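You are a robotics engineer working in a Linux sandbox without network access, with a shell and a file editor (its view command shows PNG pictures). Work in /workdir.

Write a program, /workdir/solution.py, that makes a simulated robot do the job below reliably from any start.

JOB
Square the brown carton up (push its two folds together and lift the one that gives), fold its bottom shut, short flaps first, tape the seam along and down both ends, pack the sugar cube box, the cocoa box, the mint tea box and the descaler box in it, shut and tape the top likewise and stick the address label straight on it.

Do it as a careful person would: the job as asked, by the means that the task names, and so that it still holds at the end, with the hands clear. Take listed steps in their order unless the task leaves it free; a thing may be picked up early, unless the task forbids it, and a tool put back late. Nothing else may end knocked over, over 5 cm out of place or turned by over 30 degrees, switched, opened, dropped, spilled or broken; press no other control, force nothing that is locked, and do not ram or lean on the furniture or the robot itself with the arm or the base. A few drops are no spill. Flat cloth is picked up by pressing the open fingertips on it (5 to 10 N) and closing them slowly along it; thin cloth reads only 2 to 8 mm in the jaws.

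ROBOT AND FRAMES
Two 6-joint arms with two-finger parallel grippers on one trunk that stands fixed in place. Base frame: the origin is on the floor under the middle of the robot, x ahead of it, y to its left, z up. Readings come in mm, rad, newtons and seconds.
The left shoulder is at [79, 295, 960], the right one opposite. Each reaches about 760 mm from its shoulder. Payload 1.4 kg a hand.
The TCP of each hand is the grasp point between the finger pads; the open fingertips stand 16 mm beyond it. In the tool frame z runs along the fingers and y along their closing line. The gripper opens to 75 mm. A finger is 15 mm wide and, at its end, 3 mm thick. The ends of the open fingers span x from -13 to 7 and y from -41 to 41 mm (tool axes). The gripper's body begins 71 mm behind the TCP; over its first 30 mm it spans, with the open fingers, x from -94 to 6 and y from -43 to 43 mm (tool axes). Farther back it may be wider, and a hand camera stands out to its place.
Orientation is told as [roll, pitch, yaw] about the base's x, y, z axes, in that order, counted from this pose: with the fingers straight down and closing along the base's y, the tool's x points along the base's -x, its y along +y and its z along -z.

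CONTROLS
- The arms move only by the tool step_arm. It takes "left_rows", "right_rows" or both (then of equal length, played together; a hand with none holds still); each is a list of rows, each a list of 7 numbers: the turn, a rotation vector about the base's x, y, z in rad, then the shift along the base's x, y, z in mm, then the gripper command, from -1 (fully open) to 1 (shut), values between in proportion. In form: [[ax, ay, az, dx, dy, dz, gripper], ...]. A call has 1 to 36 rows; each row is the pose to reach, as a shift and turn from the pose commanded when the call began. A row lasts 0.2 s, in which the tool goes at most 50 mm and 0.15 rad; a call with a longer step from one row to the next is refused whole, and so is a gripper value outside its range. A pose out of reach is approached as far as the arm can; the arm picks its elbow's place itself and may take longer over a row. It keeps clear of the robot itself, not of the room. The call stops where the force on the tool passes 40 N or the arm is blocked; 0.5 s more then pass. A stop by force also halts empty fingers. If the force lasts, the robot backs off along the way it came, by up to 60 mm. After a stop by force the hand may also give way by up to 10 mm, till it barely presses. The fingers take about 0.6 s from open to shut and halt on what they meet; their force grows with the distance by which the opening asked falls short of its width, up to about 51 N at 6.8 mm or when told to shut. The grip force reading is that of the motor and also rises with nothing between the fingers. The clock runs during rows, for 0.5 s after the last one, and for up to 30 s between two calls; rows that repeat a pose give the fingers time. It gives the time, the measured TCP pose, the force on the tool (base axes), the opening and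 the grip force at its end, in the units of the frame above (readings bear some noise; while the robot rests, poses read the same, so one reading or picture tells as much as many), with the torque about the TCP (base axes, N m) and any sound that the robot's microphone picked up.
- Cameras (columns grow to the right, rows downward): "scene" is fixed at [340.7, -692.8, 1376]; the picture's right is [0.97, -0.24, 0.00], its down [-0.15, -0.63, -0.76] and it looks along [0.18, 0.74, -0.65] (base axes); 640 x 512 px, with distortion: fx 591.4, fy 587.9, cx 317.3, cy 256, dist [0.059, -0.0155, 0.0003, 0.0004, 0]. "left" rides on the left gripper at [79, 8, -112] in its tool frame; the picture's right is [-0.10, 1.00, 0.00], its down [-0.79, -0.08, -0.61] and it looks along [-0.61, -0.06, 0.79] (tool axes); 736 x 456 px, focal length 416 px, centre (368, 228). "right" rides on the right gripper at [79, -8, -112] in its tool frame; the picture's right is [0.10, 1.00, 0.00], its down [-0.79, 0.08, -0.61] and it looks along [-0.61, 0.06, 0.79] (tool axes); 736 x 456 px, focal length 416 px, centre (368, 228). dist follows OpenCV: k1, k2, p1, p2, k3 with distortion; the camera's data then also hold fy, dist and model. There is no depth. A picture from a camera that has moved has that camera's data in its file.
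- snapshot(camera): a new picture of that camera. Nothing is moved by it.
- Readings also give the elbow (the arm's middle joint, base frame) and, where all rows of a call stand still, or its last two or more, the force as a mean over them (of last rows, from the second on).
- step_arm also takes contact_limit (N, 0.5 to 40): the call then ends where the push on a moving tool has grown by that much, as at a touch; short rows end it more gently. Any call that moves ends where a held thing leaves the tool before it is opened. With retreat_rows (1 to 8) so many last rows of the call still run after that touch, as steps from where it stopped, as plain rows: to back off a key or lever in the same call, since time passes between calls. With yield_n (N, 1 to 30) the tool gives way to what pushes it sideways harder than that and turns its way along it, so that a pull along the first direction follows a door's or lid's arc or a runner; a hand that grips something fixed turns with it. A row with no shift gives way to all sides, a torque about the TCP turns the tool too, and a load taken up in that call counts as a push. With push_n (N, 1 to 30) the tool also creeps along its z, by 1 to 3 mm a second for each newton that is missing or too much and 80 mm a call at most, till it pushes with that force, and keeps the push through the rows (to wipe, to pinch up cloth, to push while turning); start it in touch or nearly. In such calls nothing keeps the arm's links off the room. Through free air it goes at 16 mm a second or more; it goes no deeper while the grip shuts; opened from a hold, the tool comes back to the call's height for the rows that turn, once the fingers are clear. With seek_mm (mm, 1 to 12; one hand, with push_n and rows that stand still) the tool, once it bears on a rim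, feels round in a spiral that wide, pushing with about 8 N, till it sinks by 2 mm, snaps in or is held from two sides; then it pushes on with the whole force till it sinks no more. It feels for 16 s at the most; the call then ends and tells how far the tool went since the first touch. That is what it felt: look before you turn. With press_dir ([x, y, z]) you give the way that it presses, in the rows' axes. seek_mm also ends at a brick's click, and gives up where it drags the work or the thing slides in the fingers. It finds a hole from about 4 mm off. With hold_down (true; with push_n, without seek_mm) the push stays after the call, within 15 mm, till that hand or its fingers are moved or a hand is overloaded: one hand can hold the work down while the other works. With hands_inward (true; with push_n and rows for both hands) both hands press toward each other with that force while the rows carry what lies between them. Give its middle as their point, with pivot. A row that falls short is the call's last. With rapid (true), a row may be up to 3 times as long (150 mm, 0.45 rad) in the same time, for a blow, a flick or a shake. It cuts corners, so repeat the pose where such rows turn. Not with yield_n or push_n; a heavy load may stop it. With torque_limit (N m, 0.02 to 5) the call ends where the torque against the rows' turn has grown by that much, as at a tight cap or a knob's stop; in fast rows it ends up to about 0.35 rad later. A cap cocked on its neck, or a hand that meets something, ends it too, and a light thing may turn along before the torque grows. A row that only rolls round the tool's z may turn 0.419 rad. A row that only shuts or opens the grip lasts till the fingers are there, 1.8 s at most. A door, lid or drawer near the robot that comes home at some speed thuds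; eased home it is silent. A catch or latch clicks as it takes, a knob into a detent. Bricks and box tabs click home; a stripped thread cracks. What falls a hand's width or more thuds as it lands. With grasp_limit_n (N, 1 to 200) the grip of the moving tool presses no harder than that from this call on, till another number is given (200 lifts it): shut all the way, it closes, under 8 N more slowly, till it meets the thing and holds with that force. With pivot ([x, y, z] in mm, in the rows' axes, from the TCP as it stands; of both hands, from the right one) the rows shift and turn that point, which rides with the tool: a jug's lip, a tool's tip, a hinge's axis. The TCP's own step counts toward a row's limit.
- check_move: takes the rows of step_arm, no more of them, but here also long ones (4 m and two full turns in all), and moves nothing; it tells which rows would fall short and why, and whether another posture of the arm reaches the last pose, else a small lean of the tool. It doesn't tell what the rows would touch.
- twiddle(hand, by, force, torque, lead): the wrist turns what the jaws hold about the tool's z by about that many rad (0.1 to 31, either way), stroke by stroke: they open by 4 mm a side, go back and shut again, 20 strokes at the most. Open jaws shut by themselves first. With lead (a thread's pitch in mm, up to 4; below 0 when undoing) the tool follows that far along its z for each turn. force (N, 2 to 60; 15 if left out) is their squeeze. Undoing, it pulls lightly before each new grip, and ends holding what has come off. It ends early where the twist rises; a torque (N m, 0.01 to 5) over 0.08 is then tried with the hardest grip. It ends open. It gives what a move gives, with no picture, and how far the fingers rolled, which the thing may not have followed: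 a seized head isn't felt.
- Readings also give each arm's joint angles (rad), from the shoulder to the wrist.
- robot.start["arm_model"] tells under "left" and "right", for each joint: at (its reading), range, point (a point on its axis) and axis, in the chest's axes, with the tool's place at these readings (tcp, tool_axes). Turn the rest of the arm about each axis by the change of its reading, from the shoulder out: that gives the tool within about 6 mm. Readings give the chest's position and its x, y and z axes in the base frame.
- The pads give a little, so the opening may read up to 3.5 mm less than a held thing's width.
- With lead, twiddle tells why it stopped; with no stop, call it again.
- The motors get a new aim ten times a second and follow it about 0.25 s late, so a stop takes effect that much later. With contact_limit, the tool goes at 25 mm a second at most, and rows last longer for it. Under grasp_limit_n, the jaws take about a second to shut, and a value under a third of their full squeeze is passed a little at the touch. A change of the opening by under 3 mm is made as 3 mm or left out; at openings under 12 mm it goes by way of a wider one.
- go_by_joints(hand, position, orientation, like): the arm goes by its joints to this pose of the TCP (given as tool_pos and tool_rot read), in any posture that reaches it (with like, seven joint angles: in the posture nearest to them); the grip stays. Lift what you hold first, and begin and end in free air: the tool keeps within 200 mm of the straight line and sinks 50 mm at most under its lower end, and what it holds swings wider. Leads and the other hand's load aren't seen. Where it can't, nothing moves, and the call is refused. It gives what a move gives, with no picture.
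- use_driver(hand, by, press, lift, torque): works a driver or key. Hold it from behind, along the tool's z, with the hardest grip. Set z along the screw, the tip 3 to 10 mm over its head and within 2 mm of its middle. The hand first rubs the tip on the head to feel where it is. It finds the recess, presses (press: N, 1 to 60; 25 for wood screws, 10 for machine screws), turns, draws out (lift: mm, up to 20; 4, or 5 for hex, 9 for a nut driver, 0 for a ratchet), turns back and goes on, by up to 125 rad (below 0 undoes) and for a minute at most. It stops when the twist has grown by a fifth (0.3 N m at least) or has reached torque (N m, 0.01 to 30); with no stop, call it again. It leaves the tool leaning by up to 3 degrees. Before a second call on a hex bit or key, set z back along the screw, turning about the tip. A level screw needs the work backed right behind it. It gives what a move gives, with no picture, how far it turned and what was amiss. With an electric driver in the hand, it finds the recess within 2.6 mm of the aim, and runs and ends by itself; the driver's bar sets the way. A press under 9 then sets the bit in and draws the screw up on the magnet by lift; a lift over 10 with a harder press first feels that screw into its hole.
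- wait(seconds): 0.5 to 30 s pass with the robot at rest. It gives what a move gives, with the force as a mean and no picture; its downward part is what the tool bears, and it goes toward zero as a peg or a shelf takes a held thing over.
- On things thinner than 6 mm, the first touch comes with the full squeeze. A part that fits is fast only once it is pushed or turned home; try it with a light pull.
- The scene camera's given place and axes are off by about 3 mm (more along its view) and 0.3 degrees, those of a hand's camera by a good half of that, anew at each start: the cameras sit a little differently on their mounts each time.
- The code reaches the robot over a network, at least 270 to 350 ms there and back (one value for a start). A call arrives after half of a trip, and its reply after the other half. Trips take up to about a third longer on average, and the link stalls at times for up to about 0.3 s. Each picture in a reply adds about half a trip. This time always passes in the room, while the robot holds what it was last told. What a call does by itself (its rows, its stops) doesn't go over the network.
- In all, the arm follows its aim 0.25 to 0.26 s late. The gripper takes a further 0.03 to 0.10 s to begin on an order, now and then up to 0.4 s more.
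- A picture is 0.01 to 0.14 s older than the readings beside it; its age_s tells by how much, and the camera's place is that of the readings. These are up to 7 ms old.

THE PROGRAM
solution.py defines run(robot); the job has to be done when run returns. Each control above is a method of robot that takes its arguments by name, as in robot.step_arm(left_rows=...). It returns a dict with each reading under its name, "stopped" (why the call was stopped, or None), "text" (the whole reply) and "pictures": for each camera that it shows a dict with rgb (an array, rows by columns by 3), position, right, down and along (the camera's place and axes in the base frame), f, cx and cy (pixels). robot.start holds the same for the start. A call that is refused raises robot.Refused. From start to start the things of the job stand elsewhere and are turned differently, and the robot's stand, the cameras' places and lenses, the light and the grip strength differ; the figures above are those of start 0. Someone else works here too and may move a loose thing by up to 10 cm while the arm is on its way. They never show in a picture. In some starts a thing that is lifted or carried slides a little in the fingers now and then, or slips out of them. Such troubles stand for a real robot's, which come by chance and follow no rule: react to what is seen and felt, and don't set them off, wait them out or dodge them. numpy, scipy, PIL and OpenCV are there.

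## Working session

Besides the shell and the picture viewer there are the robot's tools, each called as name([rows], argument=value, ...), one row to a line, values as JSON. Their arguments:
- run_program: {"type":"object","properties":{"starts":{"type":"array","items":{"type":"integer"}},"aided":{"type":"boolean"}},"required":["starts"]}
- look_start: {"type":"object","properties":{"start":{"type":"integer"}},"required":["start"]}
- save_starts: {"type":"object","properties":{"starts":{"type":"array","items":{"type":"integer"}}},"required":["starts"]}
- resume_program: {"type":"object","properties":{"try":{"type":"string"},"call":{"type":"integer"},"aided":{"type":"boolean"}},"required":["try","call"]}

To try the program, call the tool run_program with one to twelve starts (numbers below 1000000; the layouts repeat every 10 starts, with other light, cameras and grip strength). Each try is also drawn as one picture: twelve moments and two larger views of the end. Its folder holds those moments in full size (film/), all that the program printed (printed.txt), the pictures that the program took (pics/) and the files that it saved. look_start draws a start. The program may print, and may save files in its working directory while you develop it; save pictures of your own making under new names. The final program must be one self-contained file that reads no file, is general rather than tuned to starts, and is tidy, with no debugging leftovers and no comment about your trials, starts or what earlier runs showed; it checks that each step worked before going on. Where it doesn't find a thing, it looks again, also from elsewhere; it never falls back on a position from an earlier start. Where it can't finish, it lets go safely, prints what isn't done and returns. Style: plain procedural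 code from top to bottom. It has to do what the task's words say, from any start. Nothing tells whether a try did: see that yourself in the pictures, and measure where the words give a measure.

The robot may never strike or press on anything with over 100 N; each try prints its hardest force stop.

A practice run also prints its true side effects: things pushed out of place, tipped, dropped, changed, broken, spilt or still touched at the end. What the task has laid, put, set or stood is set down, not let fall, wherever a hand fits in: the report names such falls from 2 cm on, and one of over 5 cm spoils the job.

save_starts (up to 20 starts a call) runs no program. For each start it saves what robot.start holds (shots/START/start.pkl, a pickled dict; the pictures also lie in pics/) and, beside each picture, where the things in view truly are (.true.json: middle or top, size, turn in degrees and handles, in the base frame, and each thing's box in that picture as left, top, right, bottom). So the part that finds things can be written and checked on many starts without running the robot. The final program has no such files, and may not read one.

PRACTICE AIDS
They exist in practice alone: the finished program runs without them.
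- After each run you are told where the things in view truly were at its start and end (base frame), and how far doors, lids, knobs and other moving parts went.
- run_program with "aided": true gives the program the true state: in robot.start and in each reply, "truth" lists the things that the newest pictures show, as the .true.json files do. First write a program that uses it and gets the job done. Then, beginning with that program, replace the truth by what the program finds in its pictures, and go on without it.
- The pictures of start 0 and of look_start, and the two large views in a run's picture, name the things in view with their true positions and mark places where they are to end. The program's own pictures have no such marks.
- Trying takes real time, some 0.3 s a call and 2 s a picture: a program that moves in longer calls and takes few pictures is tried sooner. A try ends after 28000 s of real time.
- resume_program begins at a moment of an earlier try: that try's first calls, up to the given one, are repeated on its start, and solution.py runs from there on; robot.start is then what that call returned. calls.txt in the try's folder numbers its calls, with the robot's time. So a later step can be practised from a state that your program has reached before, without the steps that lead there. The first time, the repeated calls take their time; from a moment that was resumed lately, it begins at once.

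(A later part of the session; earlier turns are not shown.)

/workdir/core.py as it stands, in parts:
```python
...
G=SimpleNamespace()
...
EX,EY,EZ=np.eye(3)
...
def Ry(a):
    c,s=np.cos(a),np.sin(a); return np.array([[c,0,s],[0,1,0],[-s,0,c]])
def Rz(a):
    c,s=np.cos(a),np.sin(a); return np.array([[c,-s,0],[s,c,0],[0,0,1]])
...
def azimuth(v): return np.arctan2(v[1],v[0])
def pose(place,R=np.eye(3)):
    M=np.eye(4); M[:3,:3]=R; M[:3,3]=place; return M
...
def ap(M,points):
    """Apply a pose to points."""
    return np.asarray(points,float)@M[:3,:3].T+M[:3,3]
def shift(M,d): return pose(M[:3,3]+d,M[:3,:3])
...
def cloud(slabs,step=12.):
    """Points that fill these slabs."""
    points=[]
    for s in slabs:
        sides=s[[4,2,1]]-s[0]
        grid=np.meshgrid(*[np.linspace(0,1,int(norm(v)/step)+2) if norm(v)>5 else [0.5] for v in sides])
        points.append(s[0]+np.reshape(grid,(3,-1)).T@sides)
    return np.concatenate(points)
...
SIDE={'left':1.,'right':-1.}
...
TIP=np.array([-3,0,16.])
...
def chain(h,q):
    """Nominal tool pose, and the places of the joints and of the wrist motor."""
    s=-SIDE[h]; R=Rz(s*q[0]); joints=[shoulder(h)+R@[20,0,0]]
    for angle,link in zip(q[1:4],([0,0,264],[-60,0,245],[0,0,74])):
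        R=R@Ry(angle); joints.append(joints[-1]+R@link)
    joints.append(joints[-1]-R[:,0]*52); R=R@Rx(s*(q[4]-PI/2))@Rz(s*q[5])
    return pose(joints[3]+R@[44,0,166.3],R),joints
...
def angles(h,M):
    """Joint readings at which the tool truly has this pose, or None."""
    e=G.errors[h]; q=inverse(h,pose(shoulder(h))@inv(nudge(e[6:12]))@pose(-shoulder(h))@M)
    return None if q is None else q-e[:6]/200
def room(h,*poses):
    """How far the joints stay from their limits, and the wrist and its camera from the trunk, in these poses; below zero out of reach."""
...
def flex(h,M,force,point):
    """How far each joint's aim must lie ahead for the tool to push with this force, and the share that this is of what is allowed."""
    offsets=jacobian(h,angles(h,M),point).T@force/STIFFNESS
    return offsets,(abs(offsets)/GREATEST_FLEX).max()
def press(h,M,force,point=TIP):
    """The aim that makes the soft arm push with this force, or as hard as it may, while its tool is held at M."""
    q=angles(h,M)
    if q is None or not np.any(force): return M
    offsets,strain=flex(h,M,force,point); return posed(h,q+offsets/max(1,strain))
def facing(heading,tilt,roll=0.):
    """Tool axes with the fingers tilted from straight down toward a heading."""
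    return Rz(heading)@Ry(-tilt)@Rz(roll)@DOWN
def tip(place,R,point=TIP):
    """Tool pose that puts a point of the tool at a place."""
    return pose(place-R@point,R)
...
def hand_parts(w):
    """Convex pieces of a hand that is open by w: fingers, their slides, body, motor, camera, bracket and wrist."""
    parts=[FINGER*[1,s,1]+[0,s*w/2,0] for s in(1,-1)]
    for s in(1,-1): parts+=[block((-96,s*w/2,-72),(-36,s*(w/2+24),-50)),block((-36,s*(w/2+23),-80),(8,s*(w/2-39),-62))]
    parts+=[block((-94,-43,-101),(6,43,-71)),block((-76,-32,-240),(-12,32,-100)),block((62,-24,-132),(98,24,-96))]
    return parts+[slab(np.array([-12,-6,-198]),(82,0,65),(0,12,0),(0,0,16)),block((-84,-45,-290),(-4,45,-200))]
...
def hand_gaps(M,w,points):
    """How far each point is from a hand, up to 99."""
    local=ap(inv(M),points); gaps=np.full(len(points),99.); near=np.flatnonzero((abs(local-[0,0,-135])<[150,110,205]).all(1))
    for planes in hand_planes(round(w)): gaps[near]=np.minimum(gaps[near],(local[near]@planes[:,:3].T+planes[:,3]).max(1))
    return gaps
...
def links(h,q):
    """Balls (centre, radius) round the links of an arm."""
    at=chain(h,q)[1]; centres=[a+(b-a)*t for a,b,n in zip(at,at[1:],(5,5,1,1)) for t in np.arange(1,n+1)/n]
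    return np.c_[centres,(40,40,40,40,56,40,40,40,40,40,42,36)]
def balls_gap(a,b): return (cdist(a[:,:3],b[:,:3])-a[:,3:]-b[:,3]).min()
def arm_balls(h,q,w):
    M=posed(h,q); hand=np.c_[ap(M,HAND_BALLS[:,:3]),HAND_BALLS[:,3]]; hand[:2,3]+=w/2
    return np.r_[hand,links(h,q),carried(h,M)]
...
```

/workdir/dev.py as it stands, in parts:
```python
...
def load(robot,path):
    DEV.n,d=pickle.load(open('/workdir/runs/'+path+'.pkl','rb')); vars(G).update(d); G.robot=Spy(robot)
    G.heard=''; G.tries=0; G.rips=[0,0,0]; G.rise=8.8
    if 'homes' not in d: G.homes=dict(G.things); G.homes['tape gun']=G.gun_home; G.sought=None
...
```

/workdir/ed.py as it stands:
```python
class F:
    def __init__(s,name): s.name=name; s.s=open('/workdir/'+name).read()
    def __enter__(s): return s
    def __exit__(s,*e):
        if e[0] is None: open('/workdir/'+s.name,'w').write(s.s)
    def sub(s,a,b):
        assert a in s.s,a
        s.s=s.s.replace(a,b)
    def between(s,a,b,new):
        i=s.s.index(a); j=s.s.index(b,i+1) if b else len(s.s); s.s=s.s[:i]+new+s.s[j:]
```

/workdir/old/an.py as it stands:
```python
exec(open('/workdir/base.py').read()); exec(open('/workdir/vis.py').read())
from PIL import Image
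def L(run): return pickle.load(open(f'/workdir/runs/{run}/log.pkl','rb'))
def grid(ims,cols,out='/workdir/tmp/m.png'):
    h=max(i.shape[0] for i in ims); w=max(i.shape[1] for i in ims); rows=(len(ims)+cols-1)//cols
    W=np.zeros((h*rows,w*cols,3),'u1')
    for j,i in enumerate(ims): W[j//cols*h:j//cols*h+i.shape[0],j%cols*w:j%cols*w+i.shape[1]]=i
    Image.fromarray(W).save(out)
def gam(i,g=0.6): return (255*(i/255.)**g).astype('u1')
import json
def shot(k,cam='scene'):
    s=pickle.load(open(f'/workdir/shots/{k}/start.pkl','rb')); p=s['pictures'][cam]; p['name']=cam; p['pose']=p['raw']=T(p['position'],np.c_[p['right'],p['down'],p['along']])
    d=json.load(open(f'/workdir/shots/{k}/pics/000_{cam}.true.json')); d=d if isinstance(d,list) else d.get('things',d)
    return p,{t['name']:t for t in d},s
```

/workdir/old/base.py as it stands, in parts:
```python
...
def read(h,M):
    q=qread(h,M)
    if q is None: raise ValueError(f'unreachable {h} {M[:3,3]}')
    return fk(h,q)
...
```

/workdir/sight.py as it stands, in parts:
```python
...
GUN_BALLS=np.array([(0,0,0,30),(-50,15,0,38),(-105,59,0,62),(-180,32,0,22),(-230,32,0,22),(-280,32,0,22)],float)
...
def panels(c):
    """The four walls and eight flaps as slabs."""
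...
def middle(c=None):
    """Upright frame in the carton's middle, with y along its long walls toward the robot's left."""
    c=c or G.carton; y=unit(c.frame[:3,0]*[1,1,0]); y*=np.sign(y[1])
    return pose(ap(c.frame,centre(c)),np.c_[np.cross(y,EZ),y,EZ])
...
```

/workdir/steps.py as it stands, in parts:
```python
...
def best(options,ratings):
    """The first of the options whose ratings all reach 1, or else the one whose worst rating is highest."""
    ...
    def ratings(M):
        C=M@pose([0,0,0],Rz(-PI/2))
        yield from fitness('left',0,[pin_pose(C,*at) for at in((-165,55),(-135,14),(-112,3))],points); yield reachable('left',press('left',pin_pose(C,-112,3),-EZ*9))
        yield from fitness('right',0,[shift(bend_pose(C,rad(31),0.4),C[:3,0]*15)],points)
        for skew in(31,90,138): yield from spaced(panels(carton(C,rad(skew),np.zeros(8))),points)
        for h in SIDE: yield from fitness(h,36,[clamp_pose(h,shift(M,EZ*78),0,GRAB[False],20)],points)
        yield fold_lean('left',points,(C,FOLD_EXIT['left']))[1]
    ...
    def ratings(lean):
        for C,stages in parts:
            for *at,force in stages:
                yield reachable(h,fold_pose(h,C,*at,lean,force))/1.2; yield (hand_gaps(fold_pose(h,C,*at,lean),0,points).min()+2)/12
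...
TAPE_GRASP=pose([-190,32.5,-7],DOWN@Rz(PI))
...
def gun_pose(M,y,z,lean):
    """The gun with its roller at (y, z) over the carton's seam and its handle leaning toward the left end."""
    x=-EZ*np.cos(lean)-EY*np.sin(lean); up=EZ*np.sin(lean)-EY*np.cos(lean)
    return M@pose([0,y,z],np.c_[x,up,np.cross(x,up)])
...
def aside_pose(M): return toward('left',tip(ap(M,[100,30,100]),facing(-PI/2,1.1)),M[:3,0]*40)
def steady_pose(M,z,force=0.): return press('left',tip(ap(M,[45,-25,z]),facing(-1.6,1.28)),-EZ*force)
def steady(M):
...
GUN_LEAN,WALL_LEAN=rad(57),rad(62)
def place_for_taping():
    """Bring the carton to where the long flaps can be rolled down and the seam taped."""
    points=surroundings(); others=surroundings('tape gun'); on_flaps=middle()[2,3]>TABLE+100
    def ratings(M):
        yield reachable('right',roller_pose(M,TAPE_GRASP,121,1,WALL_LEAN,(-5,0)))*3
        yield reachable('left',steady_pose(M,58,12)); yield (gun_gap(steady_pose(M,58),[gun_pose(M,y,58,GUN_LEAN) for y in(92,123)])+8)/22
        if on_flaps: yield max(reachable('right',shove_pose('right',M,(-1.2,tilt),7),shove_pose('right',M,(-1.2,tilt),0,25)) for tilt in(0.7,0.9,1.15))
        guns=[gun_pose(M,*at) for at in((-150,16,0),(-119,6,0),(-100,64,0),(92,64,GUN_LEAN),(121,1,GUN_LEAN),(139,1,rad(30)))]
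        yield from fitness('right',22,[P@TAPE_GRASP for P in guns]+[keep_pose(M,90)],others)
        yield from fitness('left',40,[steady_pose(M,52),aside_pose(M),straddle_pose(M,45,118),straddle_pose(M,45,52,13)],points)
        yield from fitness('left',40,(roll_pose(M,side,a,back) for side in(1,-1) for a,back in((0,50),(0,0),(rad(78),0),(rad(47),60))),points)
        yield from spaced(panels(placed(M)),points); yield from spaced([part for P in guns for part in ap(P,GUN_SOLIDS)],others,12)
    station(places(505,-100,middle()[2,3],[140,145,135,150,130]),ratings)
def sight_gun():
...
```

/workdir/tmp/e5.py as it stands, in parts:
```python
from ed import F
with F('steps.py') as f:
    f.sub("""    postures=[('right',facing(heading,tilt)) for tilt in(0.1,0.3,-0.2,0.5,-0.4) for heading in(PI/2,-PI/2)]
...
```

```bash
cd /workdir; cat > t20.py <<'E'
exec(open('an.py').read())
import glob,re
VERB=False
def fore(h,q):
    F=pose(chain(h,q)[1][1],Rz(-SIDE[h]*q[0])@Ry(q[1]+q[2]))
    return np.array([np.r_[ap(F,[-60,0,z]),35] for z in(20,65,110,155,200)])
def gaps(M,P,Paim=None):
    q=angles('left',P); out=[]
    for y in(92,123):
        gun=gun_pose(M,y,58,GUN_LEAN); gb=np.c_[ap(gun,GUN_BALLS[:,:3]),GUN_BALLS[:,3]]
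        G.load['right']=np.zeros((0,4)); rb=arm_balls('right',angles('right',gun@TAPE_GRASP),22)
        out+=[balls_gap(links('left',q),gb),balls_gap(fore('left',q),gb),balls_gap(links('left',q),rb)]
        if Paim is not None: out+=[balls_gap(links('left',angles('left',Paim)),rb)]
    return np.round(out)
if __name__=='__main__':
  for d in sorted(glob.glob('runs/1[25][06]_start*')+glob.glob('runs/142_start*')):
    for st in (8,20):
        try: DEV.n,s=pickle.load(open(f'{d}/st_{st}.pkl','rb'))
        except Exception: continue
        vars(G).update(s); M=middle(); txt=open(d+'/dbg.txt').read(); part=txt.partition(f'== {st+1} ')[2].partition(f'== {st+2} ')[0]
        if st==8: print(d[5:],st,M[:3,3].round(),round(np.degrees(azimuth(M[:3,1]))),gaps(M,steady_pose(M,58),steady_pose(M,58,12)),'LEANT'*('leant' in part),'MEET'*('meet the other' in part))
E
python3 t20.py
```

```text
126_start50 8 [477. -96. 877.] 140 [33. 60. 62. 55. 21. 60. 57. 51.]  
126_start51 8 [493. -93. 877.] 141 [38. 68. 67. 61. 25. 66. 61. 56.]  
126_start52 8 [493. -98. 877.] 141 [41. 63. 67. 59. 27. 60. 60. 54.]  
126_start53 8 [ 475. -106.  877.] 141 [46. 66. 72. 65. 35. 66. 67. 62.]  
126_start54 8 [ 471. -107.  877.] 140 [43. 63. 69. 61. 30. 61. 63. 57.]  
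126_start55 8 [ 476. -108.  877.] 140 [39. 62. 66. 58. 26. 60. 60. 54.]  
126_start56 8 [ 474. -102.  877.] 139 [33. 57. 61. 53. 19. 55. 54. 48.]  
126_start58 8 [ 476. -108.  877.] 141 [44. 65. 70. 64. 33. 65. 65. 60.]  
126_start59 8 [472. -87. 877.] 138 [21. 59. 55. 48.  8. 58. 50. 41.]  
142_start60 8 [ 481. -100.  877.] 143 [48. 67. 73. 67. 38. 67. 69. 64.]  
142_start61 8 [493. -90. 877.] 141 [36. 68. 67. 60. 23. 66. 61. 54.]  
142_start62 8 [ 474. -102.  877.] 141 [45. 65. 71. 62. 33. 63. 65. 59.]  
142_start64 8 [ 473. -107.  877.] 140 [38. 59. 64. 55. 25. 56. 57. 51.]  
142_start65 8 [ 477. -104.  877.] 143 [50. 70. 76. 69. 40. 70. 72. 67.]  
142_start66 8 [ 476. -102.  877.] 139 [35. 59. 62. 54. 21. 56. 55. 49.]  
142_start67 8 [490. -89. 877.] 140 [30. 64. 62. 55. 16. 63. 56. 48.] LEANT 
142_start68 8 [477. -96. 877.] 141 [41. 68. 70. 64. 30. 68. 66. 59.]  
142_start69 8 [468. -97. 877.] 139 [32. 64. 64. 57. 22. 63. 60. 51.]  
150_start70 8 [475. -83. 877.] 139 [22. 56. 55. 47. 11. 56. 51. 42.]  
150_start71 8 [493. -91. 877.] 142 [41. 71. 71. 65. 29. 69. 65. 59.]  
150_start72 8 [ 471. -112.  877.] 140 [44. 60. 66. 60. 31. 57. 61. 55.]  
150_start73 8 [475. -87. 877.] 138 [19. 57. 53. 45.  6. 55. 47. 38.]  MEET
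150_start75 8 [ 469. -113.  877.] 142 [53. 68. 76. 69. 42. 67. 71. 67.]  
150_start76 8 [ 473. -108.  877.] 141 [47. 64. 71. 64. 35. 62. 66. 60.]  
150_start77 8 [491. -88. 877.] 140 [30. 63. 62. 55. 16. 62. 56. 48.] LEANT MEET
150_start78 8 [474. -88. 877.] 142 [38. 67. 68. 62. 29. 66. 64. 57.]  
150_start79 8 [486. -91. 877.] 140 [29. 62. 60. 54. 15. 61. 55. 47.]  
```

```bash
cd /workdir; cat > t21.py <<'E'
exec(open('t20.py').read().split("if __name__")[0])
for d,st in (('150_start77',8),('150_start73',8),('150_start75',8),('150_start73',20)):
    DEV.n,s=pickle.load(open(f'runs/{d}/st_{st}.pkl','rb')); vars(G).update(s); M=middle(); print(d,M[:3,3].round(),np.degrees(azimuth(M[:3,1])))
    f=12 if st==8 else 8
    for hd,tl,pt in product((-1.6,-1.75,-1.9,-2.05),(1.1,1.28,1.4),((45,-25),(55,-5))):
        P=tip(ap(M,[*pt,58]),facing(hd,tl)); r=room('left',P)
        if r<0: print(hd,tl,pt,'X'); continue
        A=press('left',P,-EZ*f); q=angles('left',P)
        print(hd,tl,pt,'room %.2f %.2f'%(r,room('left',A)),'strain %.2f'%flex('left',P,-EZ*f,TIP)[1],gaps(M,P)[[0,2,3,5]],'carton gap %.0f'%hand_gaps(shift(P,-EZ*6),0,cloud(panels(G.carton)[:4]+0)).min(),'body over top %.0f'%(ap(P,np.concatenate(hand_parts(0)[2:]))[:,2].min()-M[2,3]-58),np.round(q,2).tolist())
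E
python3 t21.py | cut -c1-170
```

```text
150_start77 [491. -88. 877.] 140.01333112783212
-1.6 1.1 (45, -25) room 0.41 0.46 strain 0.56 [18. 54.  8. 41.] carton gap 5 body over top -39 [0.42, 0.95, 0.86, 0.66, 0.56, -0.77]
-1.6 1.1 (55, -5) room 0.51 0.61 strain 0.53 [29. 67. 15. 56.] carton gap 3 body over top -39 [0.39, 0.86, 1.01, 0.63, 0.54, -0.82]
-1.6 1.28 (45, -25) room 0.38 0.50 strain 0.64 [30. 62. 16. 56.] carton gap 1 body over top -65 [0.39, 0.87, 1.16, 0.21, 0.42, -0.59]
-1.6 1.28 (55, -5) room 0.36 0.49 strain 0.60 [42. 74. 26. 65.] carton gap -1 body over top -65 [0.36, 0.8, 1.27, 0.21, 0.4, -0.63]
-1.6 1.4 (45, -25) room 0.31 0.39 strain 0.69 [34. 64. 20. 56.] carton gap -2 body over top -80 [0.37, 0.86, 1.33, -0.18, 0.35, -0.37]
-1.6 1.4 (55, -5) room 0.28 0.37 strain 0.65 [46. 75. 30. 65.] carton gap -3 body over top -80 [0.34, 0.8, 1.42, -0.19, 0.32, -0.41]
-1.75 1.1 (45, -25) X
-1.75 1.1 (55, -5) X
-1.75 1.28 (45, -25) room 0.24 0.29 strain 0.42 [32. 59. 28. 40.] carton gap 1 body over top -65 [0.37, 1.09, 0.69, 0.74, 0.31, -0.89]
-1.75 1.28 (55, -5) room 0.26 0.43 strain 0.43 [35. 70. 28. 54.] carton gap -1 body over top -65 [0.35, 1.01, 0.84, 0.74, 0.29, -0.97]
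-1.75 1.4 (45, -25) room 0.17 0.31 strain 0.47 [32. 67. 25. 51.] carton gap -3 body over top -80 [0.36, 1.0, 0.98, 0.29, 0.21, -0.66]
-1.75 1.4 (55, -5) room 0.15 0.30 strain 0.42 [40. 77. 29. 62.] carton gap -1 body over top -80 [0.33, 0.94, 1.08, 0.34, 0.19, -0.76]
-1.9 1.1 (45, -25) X
-1.9 1.1 (55, -5) X
-1.9 1.28 (45, -25) X
-1.9 1.28 (55, -5) X
-1.9 1.4 (45, -25) X
-1.9 1.4 (55, -5) X
-2.05 1.1 (45, -25) X
-2.05 1.1 (55, -5) X
-2.05 1.28 (45, -25) X
-2.05 1.28 (55, -5) X
-2.05 1.4 (45, -25) X
-2.05 1.4 (55, -5) X
150_start73 [475. -87. 877.] 138.05299644559582
-1.6 1.1 (45, -25) room 0.49 0.54 strain 0.58 [ 7. 48. -2. 33.] carton gap 5 body over top -39 [0.45, 0.91, 0.94, 0.64, 0.64, -0.78]
-1.6 1.1 (55, -5) room 0.58 0.68 strain 0.55 [19. 60.  6. 48.] carton gap 3 body over top -39 [0.42, 0.83, 1.07, 0.62, 0.62, -0.82]
-1.6 1.28 (45, -25) room 0.46 0.58 strain 0.68 [19. 53.  6. 47.] carton gap 2 body over top -65 [0.41, 0.84, 1.22, 0.19, 0.5, -0.59]
-1.6 1.28 (55, -5) room 0.44 0.56 strain 0.64 [31. 65. 16. 57.] carton gap -1 body over top -65 [0.38, 0.78, 1.33, 0.19, 0.47, -0.64]
-1.6 1.4 (45, -25) room 0.39 0.47 strain 0.75 [22. 53. 10. 47.] carton gap -2 body over top -80 [0.4, 0.84, 1.37, -0.19, 0.43, -0.38]
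-1.6 1.4 (55, -5) room 0.36 0.45 strain 0.71 [34. 65. 19. 56.] carton gap -4 body over top -80 [0.36, 0.78, 1.47, -0.19, 0.4, -0.42]
-1.75 1.1 (45, -25) X
-1.75 1.1 (55, -5) room 0.13 0.18 strain 0.40 [20. 45. 19. 27.] carton gap 2 body over top -39 [0.4, 1.07, 0.58, 1.1, 0.53, -1.09]
-1.75 1.28 (45, -25) room 0.35 0.41 strain 0.45 [18. 49. 15. 32.] carton gap 1 body over top -65 [0.4, 1.03, 0.81, 0.68, 0.38, -0.88]
-1.75 1.28 (55, -5) room 0.33 0.49 strain 0.41 [23. 61. 16. 45.] carton gap -0 body over top -65 [0.37, 0.95, 0.94, 0.69, 0.36, -0.96]
-1.75 1.4 (45, -25) room 0.25 0.38 strain 0.53 [20. 57. 14. 42.] carton gap -3 body over top -80 [0.38, 0.96, 1.07, 0.24, 0.29, -0.65]
-1.75 1.4 (55, -5) room 0.23 0.37 strain 0.48 [28. 68. 18. 53.] carton gap -1 body over top -80 [0.35, 0.9, 1.16, 0.29, 0.26, -0.73]
-1.9 1.1 (45, -25) X
-1.9 1.1 (55, -5) X
-1.9 1.28 (45, -25) X
-1.9 1.28 (55, -5) X
-1.9 1.4 (45, -25) X
-1.9 1.4 (55, -5) X
-2.05 1.1 (45, -25) X
-2.05 1.1 (55, -5) X
-2.05 1.28 (45, -25) X
-2.05 1.28 (55, -5) X
-2.05 1.4 (45, -25) X
-2.05 1.4 (55, -5) X
150_start75 [ 469. -113.  877.] 141.77800714137075
-1.6 1.1 (45, -25) room 0.55 0.61 strain 0.65 [42. 70. 33. 67.] carton gap 6 body over top -39 [0.5, 0.88, 1.0, 0.54, 0.64, -0.76]
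-1.6 1.1 (55, -5) room 0.59 0.71 strain 0.62 [54. 82. 42. 77.] carton gap 2 body over top -39 [0.47, 0.8, 1.14, 0.51, 0.62, -0.8]
-1.6 1.28 (45, -25) room 0.48 0.58 strain 0.74 [53. 76. 42. 71.] carton gap 1 body over top -65 [0.46, 0.82, 1.26, 0.1, 0.51, -0.58]
-1.6 1.28 (55, -5) room 0.45 0.56 strain 0.71 [64. 85. 51. 81.] carton gap -1 body over top -65 [0.43, 0.76, 1.37, 0.09, 0.49, -0.61]
-1.6 1.4 (45, -25) room 0.41 0.48 strain 0.79 [55. 78. 45. 72.] carton gap -2 body over top -80 [0.45, 0.83, 1.4, -0.27, 0.44, -0.38]
-1.6 1.4 (55, -5) room 0.38 0.46 strain 0.76 [66. 86. 54. 81.] carton gap -3 body over top -80 [0.42, 0.77, 1.5, -0.28, 0.42, -0.41]
-1.75 1.1 (45, -25) room 0.09 0.14 strain 0.45 [46. 64. 44. 47.] carton gap 5 body over top -39 [0.48, 1.1, 0.54, 0.97, 0.54, -1.01]
-1.75 1.1 (55, -5) room 0.33 0.38 strain 0.42 [48. 80. 43. 64.] carton gap 1 body over top -39 [0.45, 0.98, 0.78, 0.9, 0.53, -1.05]
-1.75 1.28 (45, -25) room 0.35 0.49 strain 0.53 [50. 78. 45. 66.] carton gap 1 body over top -65 [0.45, 0.97, 0.94, 0.51, 0.39, -0.83]
-1.75 1.28 (55, -5) room 0.33 0.48 strain 0.48 [57. 88. 50. 80.] carton gap -1 body over top -65 [0.42, 0.9, 1.07, 0.51, 0.37, -0.89]
-1.75 1.4 (45, -25) room 0.26 0.37 strain 0.60 [54. 81. 48. 74.] carton gap -3 body over top -80 [0.43, 0.94, 1.15, 0.08, 0.3, -0.6]
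-1.75 1.4 (55, -5) room 0.24 0.36 strain 0.56 [62. 91. 54. 87.] carton gap -3 body over top -80 [0.4, 0.87, 1.26, 0.1, 0.27, -0.66]
-1.9 1.1 (45, -25) X
-1.9 1.1 (55, -5) X
-1.9 1.28 (45, -25) X
-1.9 1.28 (55, -5) X
-1.9 1.4 (45, -25) X
-1.9 1.4 (55, -5) room 0.07 0.11 strain 0.50 [77. 81. 70. 67.] carton gap -4 body over top -80 [0.4, 1.21, 0.52, 1.08, 0.18, -1.25]
-2.05 1.1 (45, -25) X
-2.05 1.1 (55, -5) X
-2.05 1.28 (45, -25) X
-2.05 1.28 (55, -5) X
-2.05 1.4 (45, -25) X
-2.05 1.4 (55, -5) X
150_start73 [ 494. -101.  804.] 137.60505925572915
-1.6 1.1 (45, -25) room 0.42 0.46 strain 0.40 [14. 57.  7. 45.] carton gap 6 body over top -39 [0.46, 1.1, 0.87, 0.51, 0.64, -0.77]
-1.6 1.1 (55, -5) room 0.58 0.61 strain 0.37 [32. 71. 22. 64.] carton gap 2 body over top -39 [0.43, 1.01, 1.03, 0.47, 0.63, -0.81]
-1.6 1.28 (45, -25) room 0.47 0.55 strain 0.46 [27. 60. 18. 56.] carton gap 1 body over top -65 [0.42, 1.05, 1.13, 0.06, 0.51, -0.58]
-1.6 1.28 (55, -5) room 0.45 0.53 strain 0.44 [42. 71. 31. 67.] carton gap -1 body over top -65 [0.39, 0.99, 1.25, 0.04, 0.48, -0.62]
-1.6 1.4 (45, -25) room 0.40 0.46 strain 0.51 [28. 58. 20. 53.] carton gap -2 body over top -80 [0.41, 1.07, 1.25, -0.31, 0.44, -0.37]
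-1.6 1.4 (55, -5) room 0.38 0.43 strain 0.48 [42. 68. 32. 63.] carton gap -3 body over top -80 [0.38, 1.01, 1.36, -0.33, 0.41, -0.4]
-1.75 1.1 (45, -25) X
-1.75 1.1 (55, -5) room 0.02 0.05 strain 0.28 [15. 49. 13. 35.] carton gap 1 body over top -39 [0.41, 1.28, 0.47, 0.98, 0.54, -1.07]
-1.75 1.28 (45, -25) room 0.22 0.26 strain 0.31 [16. 52. 13. 38.] carton gap 1 body over top -65 [0.41, 1.25, 0.67, 0.57, 0.39, -0.86]
-1.75 1.28 (55, -5) room 0.34 0.43 strain 0.28 [27. 69. 20. 54.] carton gap -2 body over top -65 [0.38, 1.16, 0.85, 0.55, 0.37, -0.92]
-1.75 1.4 (45, -25) room 0.26 0.34 strain 0.37 [22. 61. 16. 47.] carton gap -3 body over top -80 [0.39, 1.19, 0.92, 0.12, 0.3, -0.62]
-1.75 1.4 (55, -5) room 0.24 0.33 strain 0.33 [33. 72. 26. 61.] carton gap -3 body over top -80 [0.37, 1.12, 1.05, 0.14, 0.27, -0.69]
-1.9 1.1 (45, -25) X
-1.9 1.1 (55, -5) X
-1.9 1.28 (45, -25) X
-1.9 1.28 (55, -5) X
-1.9 1.4 (45, -25) X
-1.9 1.4 (55, -5) X
-2.05 1.1 (45, -25) X
-2.05 1.1 (55, -5) X
-2.05 1.28 (45, -25) X
-2.05 1.28 (55, -5) X
-2.05 1.4 (45, -25) X
-2.05 1.4 (55, -5) X
```

```bash
cd /workdir; python3 - <<'E'
from ed import F
with F('steps.py') as f:
    f.sub("tip(ap(M,[45,-25,z]),facing(-1.6,1.28))","tip(ap(M,[52,-12,z]),facing(-1.64,1.28))")
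    f.sub("for y in(92,123)])+8)/22","for y in(92,123)])-12-5*G.tries)/24")
E
cat > t22.py <<'E'
exec(open('t20.py').read().split("if __name__")[0])
VERB=False
def station(options,ratings):
    M=best(options,ratings); r=list(ratings(M)); k=int(np.argmin(r))
    print(d[5:],st,'now',middle()[:2,3].round(),'%.2f'%min(ratings(middle())),'best',M[:2,3].round(),round(np.degrees(azimuth(M[:3,1]))),'%.2f @%d'%(min(r),k),gaps(M,steady_pose(M,58))[[0,3]],'was',end=' ')
    s=pickle.load(open(f'{d}/st_{st+1}.pkl','rb'))[1]; N=middle(s['carton']); print(N[:2,3].round(),round(np.degrees(azimuth(N[:3,1]))),'%.2f'%min(ratings(N)),gaps(N,steady_pose(N,58))[[0,3]])
for d in sorted(glob.glob('runs/150_start*'))+['runs/142_start64','runs/142_start67','runs/126_start57']:
    for st in (5,17):
        try: DEV.n,s=pickle.load(open(f'{d}/st_{st}.pkl','rb'))
        except Exception: continue
        vars(G).update(s); G.tries=0; place_for_taping()
E
time python3 t22.py
```

```text
150_start70 5 now [432. -24.] -30.00 best [475. -85.] 145 1.58 @2 [57. 50.] was [476. -85.] 139 0.06 [26. 14.]
150_start70 17 now [428. -41.] -28.09 best [520. -70.] 145 0.70 @11 [43. 38.] was [509. -86.] 140 0.52 [33. 24.]
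150_start71 5 now [435.  -8.] -30.00 best [490. -85.] 145 1.59 @2 [60. 50.] was [491. -92.] 141 0.76 [43. 30.]
150_start71 17 now [428. -43.] -27.53 best [ 520. -115.] 140 0.76 @11 [46. 33.] was [ 504. -131.] 135 0.38 [37. 21.]
150_start72 5 now [433. -13.] -30.00 best [490. -85.] 145 1.40 @2 [56. 45.] was [ 471. -109.] 140 0.93 [48. 34.]
150_start72 17 now [421. -44.] -9.39 best [ 520. -115.] 140 0.66 @2 [41. 28.] was [ 519. -118.] 140 0.79 [45. 32.]
150_start73 5 now [433. -25.] -30.00 best [ 460. -100.] 140 0.98 @2 [46. 36.] was [476. -87.] 138 -0.11 [23.  9.]
150_start73 17 now [415. -37.] -28.23 best [ 475. -100.] 135 0.53 @2 [33. 25.] was [ 491. -101.] 136 0.32 [30. 20.]
150_start75 5 now [435. -24.] -30.00 best [490. -85.] 145 1.41 @2 [55. 46.] was [ 471. -109.] 142 1.29 [56. 45.]
150_start75 17 now [423. -48.] -28.23 best [ 505. -100.] 140 0.62 @11 [41. 31.] was [516. -80.] 143 0.55 [40. 32.]
150_start76 5 now [435. -23.] -30.00 best [490. -85.] 145 1.40 @2 [55. 46.] was [ 474. -105.] 141 1.11 [51. 39.]
150_start76 17 now [416. -41.] -28.23 best [ 505. -115.] 140 0.62 @37 [48. 37.] was [520. -99.] 141 0.66 [41. 30.]
150_start77 5 now [435. -23.] -30.00 best [490. -85.] 145 1.54 @22 [59. 50.] was [489. -89.] 140 0.35 [34. 20.]
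150_start78 5 now [405. -22.] -30.00 best [ 460. -100.] 140 0.96 @2 [45. 35.] was [473. -89.] 141 0.65 [38. 28.]
150_start78 17 now [418. -38.] -27.16 best [520. -85.] 145 0.99 @37 [51. 45.] was [506. -98.] 142 1.01 [45. 37.]
150_start79 5 now [429. -24.] -30.00 best [490. -85.] 145 1.20 @22 [57. 48.] was [488. -88.] 140 0.32 [33. 20.]
150_start79 17 now [421. -48.] -28.23 best [ 505. -115.] 140 1.10 @2 [49. 38.] was [ 499. -102.] 141 0.78 [54. 46.]
142_start64 5 now [419.  -8.] -30.00 best [490. -85.] 145 1.38 @2 [55. 45.] was [ 473. -103.] 139 0.60 [41. 27.]
142_start64 17 now [414. -54.] -28.23 best [ 505. -100.] 140 0.42 @18 [42. 32.] was [ 485. -120.] 136 0.53 [41. 29.]
142_start67 5 now [436. -24.] -30.00 best [490. -85.] 145 1.34 @22 [59. 50.] was [489. -89.] 140 0.35 [34. 20.]
142_start67 17 now [412. -59.] -28.23 best [ 490. -115.] 135 0.51 @2 [37. 24.] was [522. -82.] 142 0.55 [41. 32.]
real	0m15.766s
user	0m15.796s
sys	0m0.100s
```

```bash
cd /workdir; python3 - <<'E'
from ed import F
with F('steps.py') as f:
    f.sub("tip(ap(M,[52,-12,z]),facing(-1.64,1.28))","tip(ap(M,[55,-8,z]),facing(-1.6,1.28))")
    f.sub("for y in(92,123)])-12-5*G.tries)/24","for y in(92,123)])-12-4*G.tries)/24")
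    f.sub("[140,145,135,150,130]),ratings)","[145,140,135,150,130]),ratings)")
E
time python3 t22.py; grep -v fold_lean runs/150_start74/dbg.txt | awk '/^== 3/{p=1} p' | grep -v "best of rated 1.00\|^  locate\|lack 0" | tr -s ' ' | cut -c1-230 | head -70
```

```text
150_start70 5 now [432. -24.] -30.00 best [475. -85.] 145 1.68 @2 [62. 52.] was [476. -85.] 139 0.21 [31. 17.]
150_start70 17 now [428. -41.] -28.09 best [505. -85.] 140 0.75 @2 [39. 30.] was [509. -86.] 140 0.76 [40. 30.]
150_start71 5 now [435.  -8.] -30.00 best [490. -85.] 145 1.70 @2 [64. 53.] was [491. -92.] 141 0.89 [48. 33.]
150_start71 17 now [428. -43.] -27.53 best [ 520. -115.] 140 0.76 @11 [52. 38.] was [ 504. -131.] 135 0.63 [44. 27.]
150_start72 5 now [433. -13.] -30.00 best [490. -85.] 145 1.52 @2 [60. 49.] was [ 471. -109.] 140 1.09 [53. 38.]
150_start72 17 now [421. -44.] -9.39 best [ 520. -115.] 140 0.80 @37 [48. 34.] was [ 519. -118.] 140 0.79 [51. 38.]
150_start73 5 now [433. -25.] -30.00 best [475. -85.] 145 1.76 @2 [63. 54.] was [476. -87.] 138 0.03 [28. 13.]
150_start73 17 now [415. -37.] -28.23 best [ 475. -100.] 135 0.59 @29 [40. 30.] was [ 491. -101.] 136 0.56 [37. 26.]
150_start75 5 now [435. -24.] -30.00 best [490. -85.] 145 1.51 @2 [59. 48.] was [ 471. -109.] 142 1.29 [60. 48.]
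150_start75 17 now [423. -48.] -28.23 best [ 505. -100.] 140 0.62 @11 [47. 36.] was [516. -80.] 143 0.55 [46. 37.]
150_start76 5 now [435. -23.] -30.00 best [490. -85.] 145 1.52 @2 [60. 48.] was [ 474. -105.] 141 1.26 [56. 42.]
150_start76 17 now [416. -41.] -28.23 best [ 520. -115.] 140 0.77 @11 [47. 33.] was [520. -99.] 141 0.66 [48. 36.]
150_start77 5 now [435. -23.] -30.00 best [490. -85.] 145 1.54 @22 [63. 52.] was [489. -89.] 140 0.49 [39. 24.]
150_start78 5 now [405. -22.] -30.00 best [475. -85.] 145 1.74 @2 [62. 54.] was [473. -89.] 141 0.75 [42. 30.]
150_start78 17 now [418. -38.] -27.16 best [520. -85.] 145 0.99 @37 [56. 49.] was [506. -98.] 142 1.01 [51. 42.]
150_start79 5 now [429. -24.] -30.00 best [490. -85.] 145 1.20 @22 [61. 51.] was [488. -88.] 140 0.45 [38. 23.]
150_start79 17 now [421. -48.] -28.23 best [ 505. -100.] 140 0.95 @37 [50. 39.] was [ 499. -102.] 141 0.78 [60. 51.]
142_start64 5 now [419.  -8.] -30.00 best [490. -85.] 145 1.41 @22 [59. 48.] was [ 473. -103.] 139 0.77 [46. 30.]
142_start64 17 now [414. -54.] -28.23 best [ 490. -115.] 135 0.59 @2 [39. 26.] was [ 485. -120.] 136 0.53 [47. 35.]
142_start67 5 now [436. -24.] -30.00 best [490. -85.] 145 1.34 @22 [64. 53.] was [489. -89.] 140 0.49 [40. 24.]
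142_start67 17 now [412. -59.] -28.23 best [520. -85.] 140 0.69 @2 [41. 29.] was [522. -82.] 142 0.55 [48. 37.]
== 3 square the carton 76s 14:30:47
#162 t=410 L [ 333.1 -143.3 820.6] e=[ 0.8 -0.8 5.2] F=[-0.3 -0.8 2.2] w=0.0; 
#163 t=414 R [ 511.1 -369. 872.3] e=[ 1.4 -2.5 -1.3] F=[-13.2 2.5 -1.6] w=0.0; 
 carton ['scene'] [-0.7 5.6] [-0.3 0. ] seen 0.32 agree 0.88 doubt 0.5 cover 21344
 SEE carton [ 511. -165. 786.] 95 sk 26 [0 0 0 0 0 0 0 0] err [ 1.6 6. -1.1] -0.3 true sk 26 [0 0 0 0 0 0 0 0] tilt 0
#165 t=417 L [ 364.5 -141.7 779.5] e=[ 2.2 -1.8 5. ] F=[-2.8 5.3 2. ] w=0.0; R [ 510.6 -368.8 813.1] e=[ 0.9 -2.3 -0.6] F=[-2.4 1.2 2.1] w=0.0; 
#166 t=418 L [ 364.3 -142.7 776. ] e=[ 2. -3. 1.6] F=[-0.1 -2.1 1.6] w=0.0; 
#167 t=420 L [ 363.2 -140.5 775. ] e=[ 0.9 -0.6 0.5] F=[-0.4 -0.7 1.2] w=0.0; 
#168 t=421 L [ 381.9 -139.2 764.9] e=[-3.2 -1.5 1.4] F=[-2.9 5.1 1.9] w=0.0; 
#169 t=424 L [ 380.1 -139.3 758.3] e=[ 20.7 -29. 50.4] F=[-1.5 -2. 11.3] w=0.0; 
#170 t=429 R [ 498.8 -235.9 897.5] e=[ 2.3 -10.1 -1.2] F=[ 1.7 -1.6 -2.3] w=0.0; 
#171 t=433 R [ 488.1 -121.9 861.9] e=[ 6. -19.8 18.2] F=[ 0.8 -5.2 11.4] w=0.0; 
#172 t=454 
#173 t=460 R [ 502.3 -291.6 948.1] e=[-0.2 -3.7 -1.6] F=[-10.8 1.3 -3.4] w=0.0; 
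#174 t=464 L [ 332.6 -141.6 809.4] e=[ 0.2 1.1 -6.2] F=[ 2.2 -5.3 -2.3] w=0.0; 
#175 t=477 L [ 239. 524. 1006.5] e=[ 0.7 0.6 -1.2] F=[1.1 0.8 0.9] w=0.0; 
#176 t=481 R [ 172.3 -442.4 1002. ] e=[ 2.5 -2.6 -0.7] F=[ 1.7 -1.3 2.5] w=0.0; 
 carton ['scene'] [-0. 0.] [0. 0.] seen 0.98 agree 0.61 doubt 0.3 cover 66749
 carton ['scene'] [ -9.9 102.8] [-5.8 -3.5] seen 0.96 agree 0.25 doubt 1.9 cover 49269
 SEE carton [ 505. -103. 828.] 95 sk 90 [0 0 0 0 0 0 0 0] err [ 2.6 -3.2 -0.4] -0.1 true sk 92 [0 0 0 0 0 0 0 0] tilt 0
SAVED 3 call 177
== 4 turn the bottom up 86s 14:31:37
 best of rated 0.51 @13 tumble.<locals>.holdable
 best of rated 0.89 @5 shove_postures.<locals>.<lambda>
 best of rated 0.88 @12 shove_postures.<locals>.on_the_way
#178 t=490 L [481.2 43. 839.6] e=[-0.2 -3. -2. ] F=[1. 0.4 2.7] w=0.0; 
#179 t=497 R [ 506.6 -253.1 838.6] e=[ 0.4 -1.6 -1. ] F=[-2.6 -0.8 1.8] w=0.0; 
 carton ['scene'] [-1.1 5.9] [-0.1 0.2] seen 0.39 agree 0.78 doubt 0.6 cover 35602
 SEE carton [504. -97. 828.] 95 sk 90 [0 0 0 0 0 0 0 0] err [ 1.5 2.7 -0.6] -0.2 true sk 92 [0 0 0 0 0 0 0 0] tilt 0
 carton ['scene'] [-1.1 5.8] [-0.1 0.2] seen 0.39 agree 0.78 doubt 0.6 cover 35602
 SEE carton [504. -97. 828.] 95 sk 90 [0 0 0 0 0 0 0 0] err [ 1.5 2.7 -0.6] -0.2 true sk 92 [0 0 0 0 0 0 0 0] tilt 0
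#181 t=499 L [482.6 27.5 840.8] e=[-0.4 -1.6 -0.7] F=[-3.1 3.1 -0.6] w=0.0; R [ 503.6 -235.7 835.6] e=[-1.1 -1.2 -4.1] F=[ 2.1 -1.2 -2.3] w=0.0; 
#182 t=500 L [483.7 28.1 841.9] e=[ 0.7 -1.1 0.4] F=[-2.1 0.5 -1.6] w=0.0; R [ 502.9 -234.6 836.3] e=[-1.8 -0. -3.5] F=[ 2.3 -0.1 -2.4] w=0.0; 
#183 t=501 R [ 504.3 -233.5 840.6] e=[-0.5 1.1 1. ] F=[-1. 0.6 -1.5] w=0.0; 
#184 t=503 R [ 505.5 -235.5 841. ] e=[ 0.8 -1. 1.4] F=[1.5 0.8 0. ] w=0.0; 
#185 t=506 L [482.4 15.1 846.9] e=[ 6.9 29.7 -18.6] F=[-1. 5.6 0.5] w=0.0; R [ 501.6 -223. 840.5] e=[ 16.7 -30.7 -1.6] F=[-0.1 -5.5 -1. ] w=0.0; 
#186 t=509 L [445.7 15.1 845.9] e=[ 10.8 27.5 -17.3] F=[3.5 3.9 0.5] w=0.0; R [ 442.2 -226.9 839. ] e=[ 13.7 -24.2 -5.7] F=[ 2.7 -4.8 -3.9] w=0.0; 
#187 t=512 L [441.8 46.3 837.8] e=[-3.3 0.7 -3.9] F=[ 2.9 -1.9 -1.2] w=0.0; R [ 447. -257.6 842.9] e=[ 2.4 -2.4 3.3] F=[-1.6 0.4 0. ] w=0.0; 
#188 t=518 L [ 237.4 523.9 1007.2] e=[-0.8 0.4 -0.5] F=[ 0. -0.9 -1.9] w=0.0; 
#189 t=522 R [ 167.4 -438.7 1004.1] e=[-2.3 1.1 1.4] F=[ 1. -0.3 -2.6] w=0.0; 
 carton ['scene'] [-0.5 19.1] [ -1.4 -12.6] seen 0.97 agree 0.99 doubt 0.2 cover 64831
 SEE carton [ 454. -102. 826.] 89 sk 77 [0 0 0 0 0 0 0 0] err [ 1.7 0.2 -0.5] -0.1 true sk 77 [0 0 0 0 0 0 0 0] tilt 0
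#191 t=540 L [ 273.4 -104.3 838.9] e=[-5. 0.9 23.3] F=[-1. 0.2 2.1] w=0.0; ["left hand out of reach, approached as far as the arm can: row 31 (row 31: the arm would meet the robot's body; short by 24.0 mm and 0.0 rad)"]
TROUBLE a move was cut short (out of reach) [('tumble', 962), ('overbend', 877), ('travel', 305)]
#192 t=541 L [ 272.5 -104.5 838.8] e=[-0.9 -0.3 -0.1] F=[ 0. -0.9 -0.1] w=0.0; 
#193 t=542 L [ 272.5 -104.5 838.8] e=[-0.9 -0.3 -0.1] F=[-0. 0.1 -0.1] w=0.0; 
#194 t=543 L [ 272.5 -104.5 838.8] e=[-0.9 -0.3 -0.1] F=[0.1 0.1 0. ] w=0.0; 
#195 t=554 L [ 238.5 524.2 1005.9] e=[ 0.3 0.7 -1.8] F=[2.1 2.2 2.4] w=0.0; 
 carton ['scene'] [ 0. -0.] [-0. -0.] seen 0.97 agree 0.98 doubt 0.3 cover 63620
 carton ['scene'] [ 0. -0.] [ -0. -12.6] seen 0.97 agree 0.98 doubt 0.2 cover 63631
 SEE carton [ 454. -102. 826.] 89 sk 77 [0 0 0 0 0 0 0 0] err [ 1.7 0.2 -0.5] -0.1 true sk 77 [0 0 0 0 0 0 0 0] tilt 0
 SEE cocoa box [313. 244. 770.] 0 err [ 2.6 -0.3 0. ] -0.0
 SEE sugar cube box [309. 145. 768.] -1 err [1.9 0.4 0. ] -0.5
 SEE label [566. 169. 825.] 0 err [ 2.2 -0.3 0. ] 0.2
 SEE descaler box [438. 244. 765.] -1 err [ 2.7 -0.4 0. ] -0.6
 best of rated 0.46 @13 tumble.<locals>.holdable
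#198 t=576 L [ 269.5 -104.7 841.5] e=[-8.9 0.4 25.9] F=[-0.1 0.1 0.5] w=0.0; ["left hand out of reach, approached as far as the arm can: row 32 (row 32: the arm would meet the robot's body; short by 27.0 mm and 0.0 rad)"]
TROUBLE a move was cut short (out of reach) [('tumble', 962), ('overbend', 877), ('travel', 305)]
#199 t=578 L [ 269.1 -105.1 842.3] e=[-0.4 -0.5 0.8] F=[-0.3 -2.7 0.2] w=0.0; 
#200 t=579 L [ 269.3 -104.9 842.5] e=[-0.2 -0.3 1.1] F=[-0.3 -0.1 0.4] w=0.0; 
#201 t=580 L [ 269.3 -104.9 842.5] e=[-0.2 -0.3 1.1] F=[ 0.1 -0.2 0.1] w=0.0; 
#202 t=591 L [ 236.8 522.1 1007.2] e=[-1.3 -1.5 -0.6] F=[2.5 2.7 1.2] w=0.0; 
 carton ['scene'] [-0. 0.] [0. 0.] seen 0.97 agree 0.99 doubt 0.2 cover 63655
 carton ['scene'] [-0. 0.1] [ 0. -12.6] seen 0.97 agree 0.99 doubt 0.2 cover 63566
 SEE carton [ 454. -102. 826.] 89 sk 77 [0 0 0 0 0 0 0 0] err [ 1.7 0.2 -0.5] -0.1 true sk 77 [0 0 0 0 0 0 0 0] tilt 0
 SEE cocoa box [313. 244. 770.] 0 err [ 2.6 -0.3 0. ] -0.1
 SEE mint tea box [391. 131. 770.] -4 err [ 2.2 -0. 0. ] 0.8
 SEE sugar cube box [309. 146. 768.] -1 err [1.9 0.5 0. ] -0.5
 SEE label [566. 169. 825.] 0 err [ 2.2 -0.3 0. ] 0.2
 SEE descaler box [438. 244. 765.] 0 err [ 2.7 -0.4 0. ] -0.4
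real	0m15.981s
user	0m15.594s
sys	0m0.133s
```

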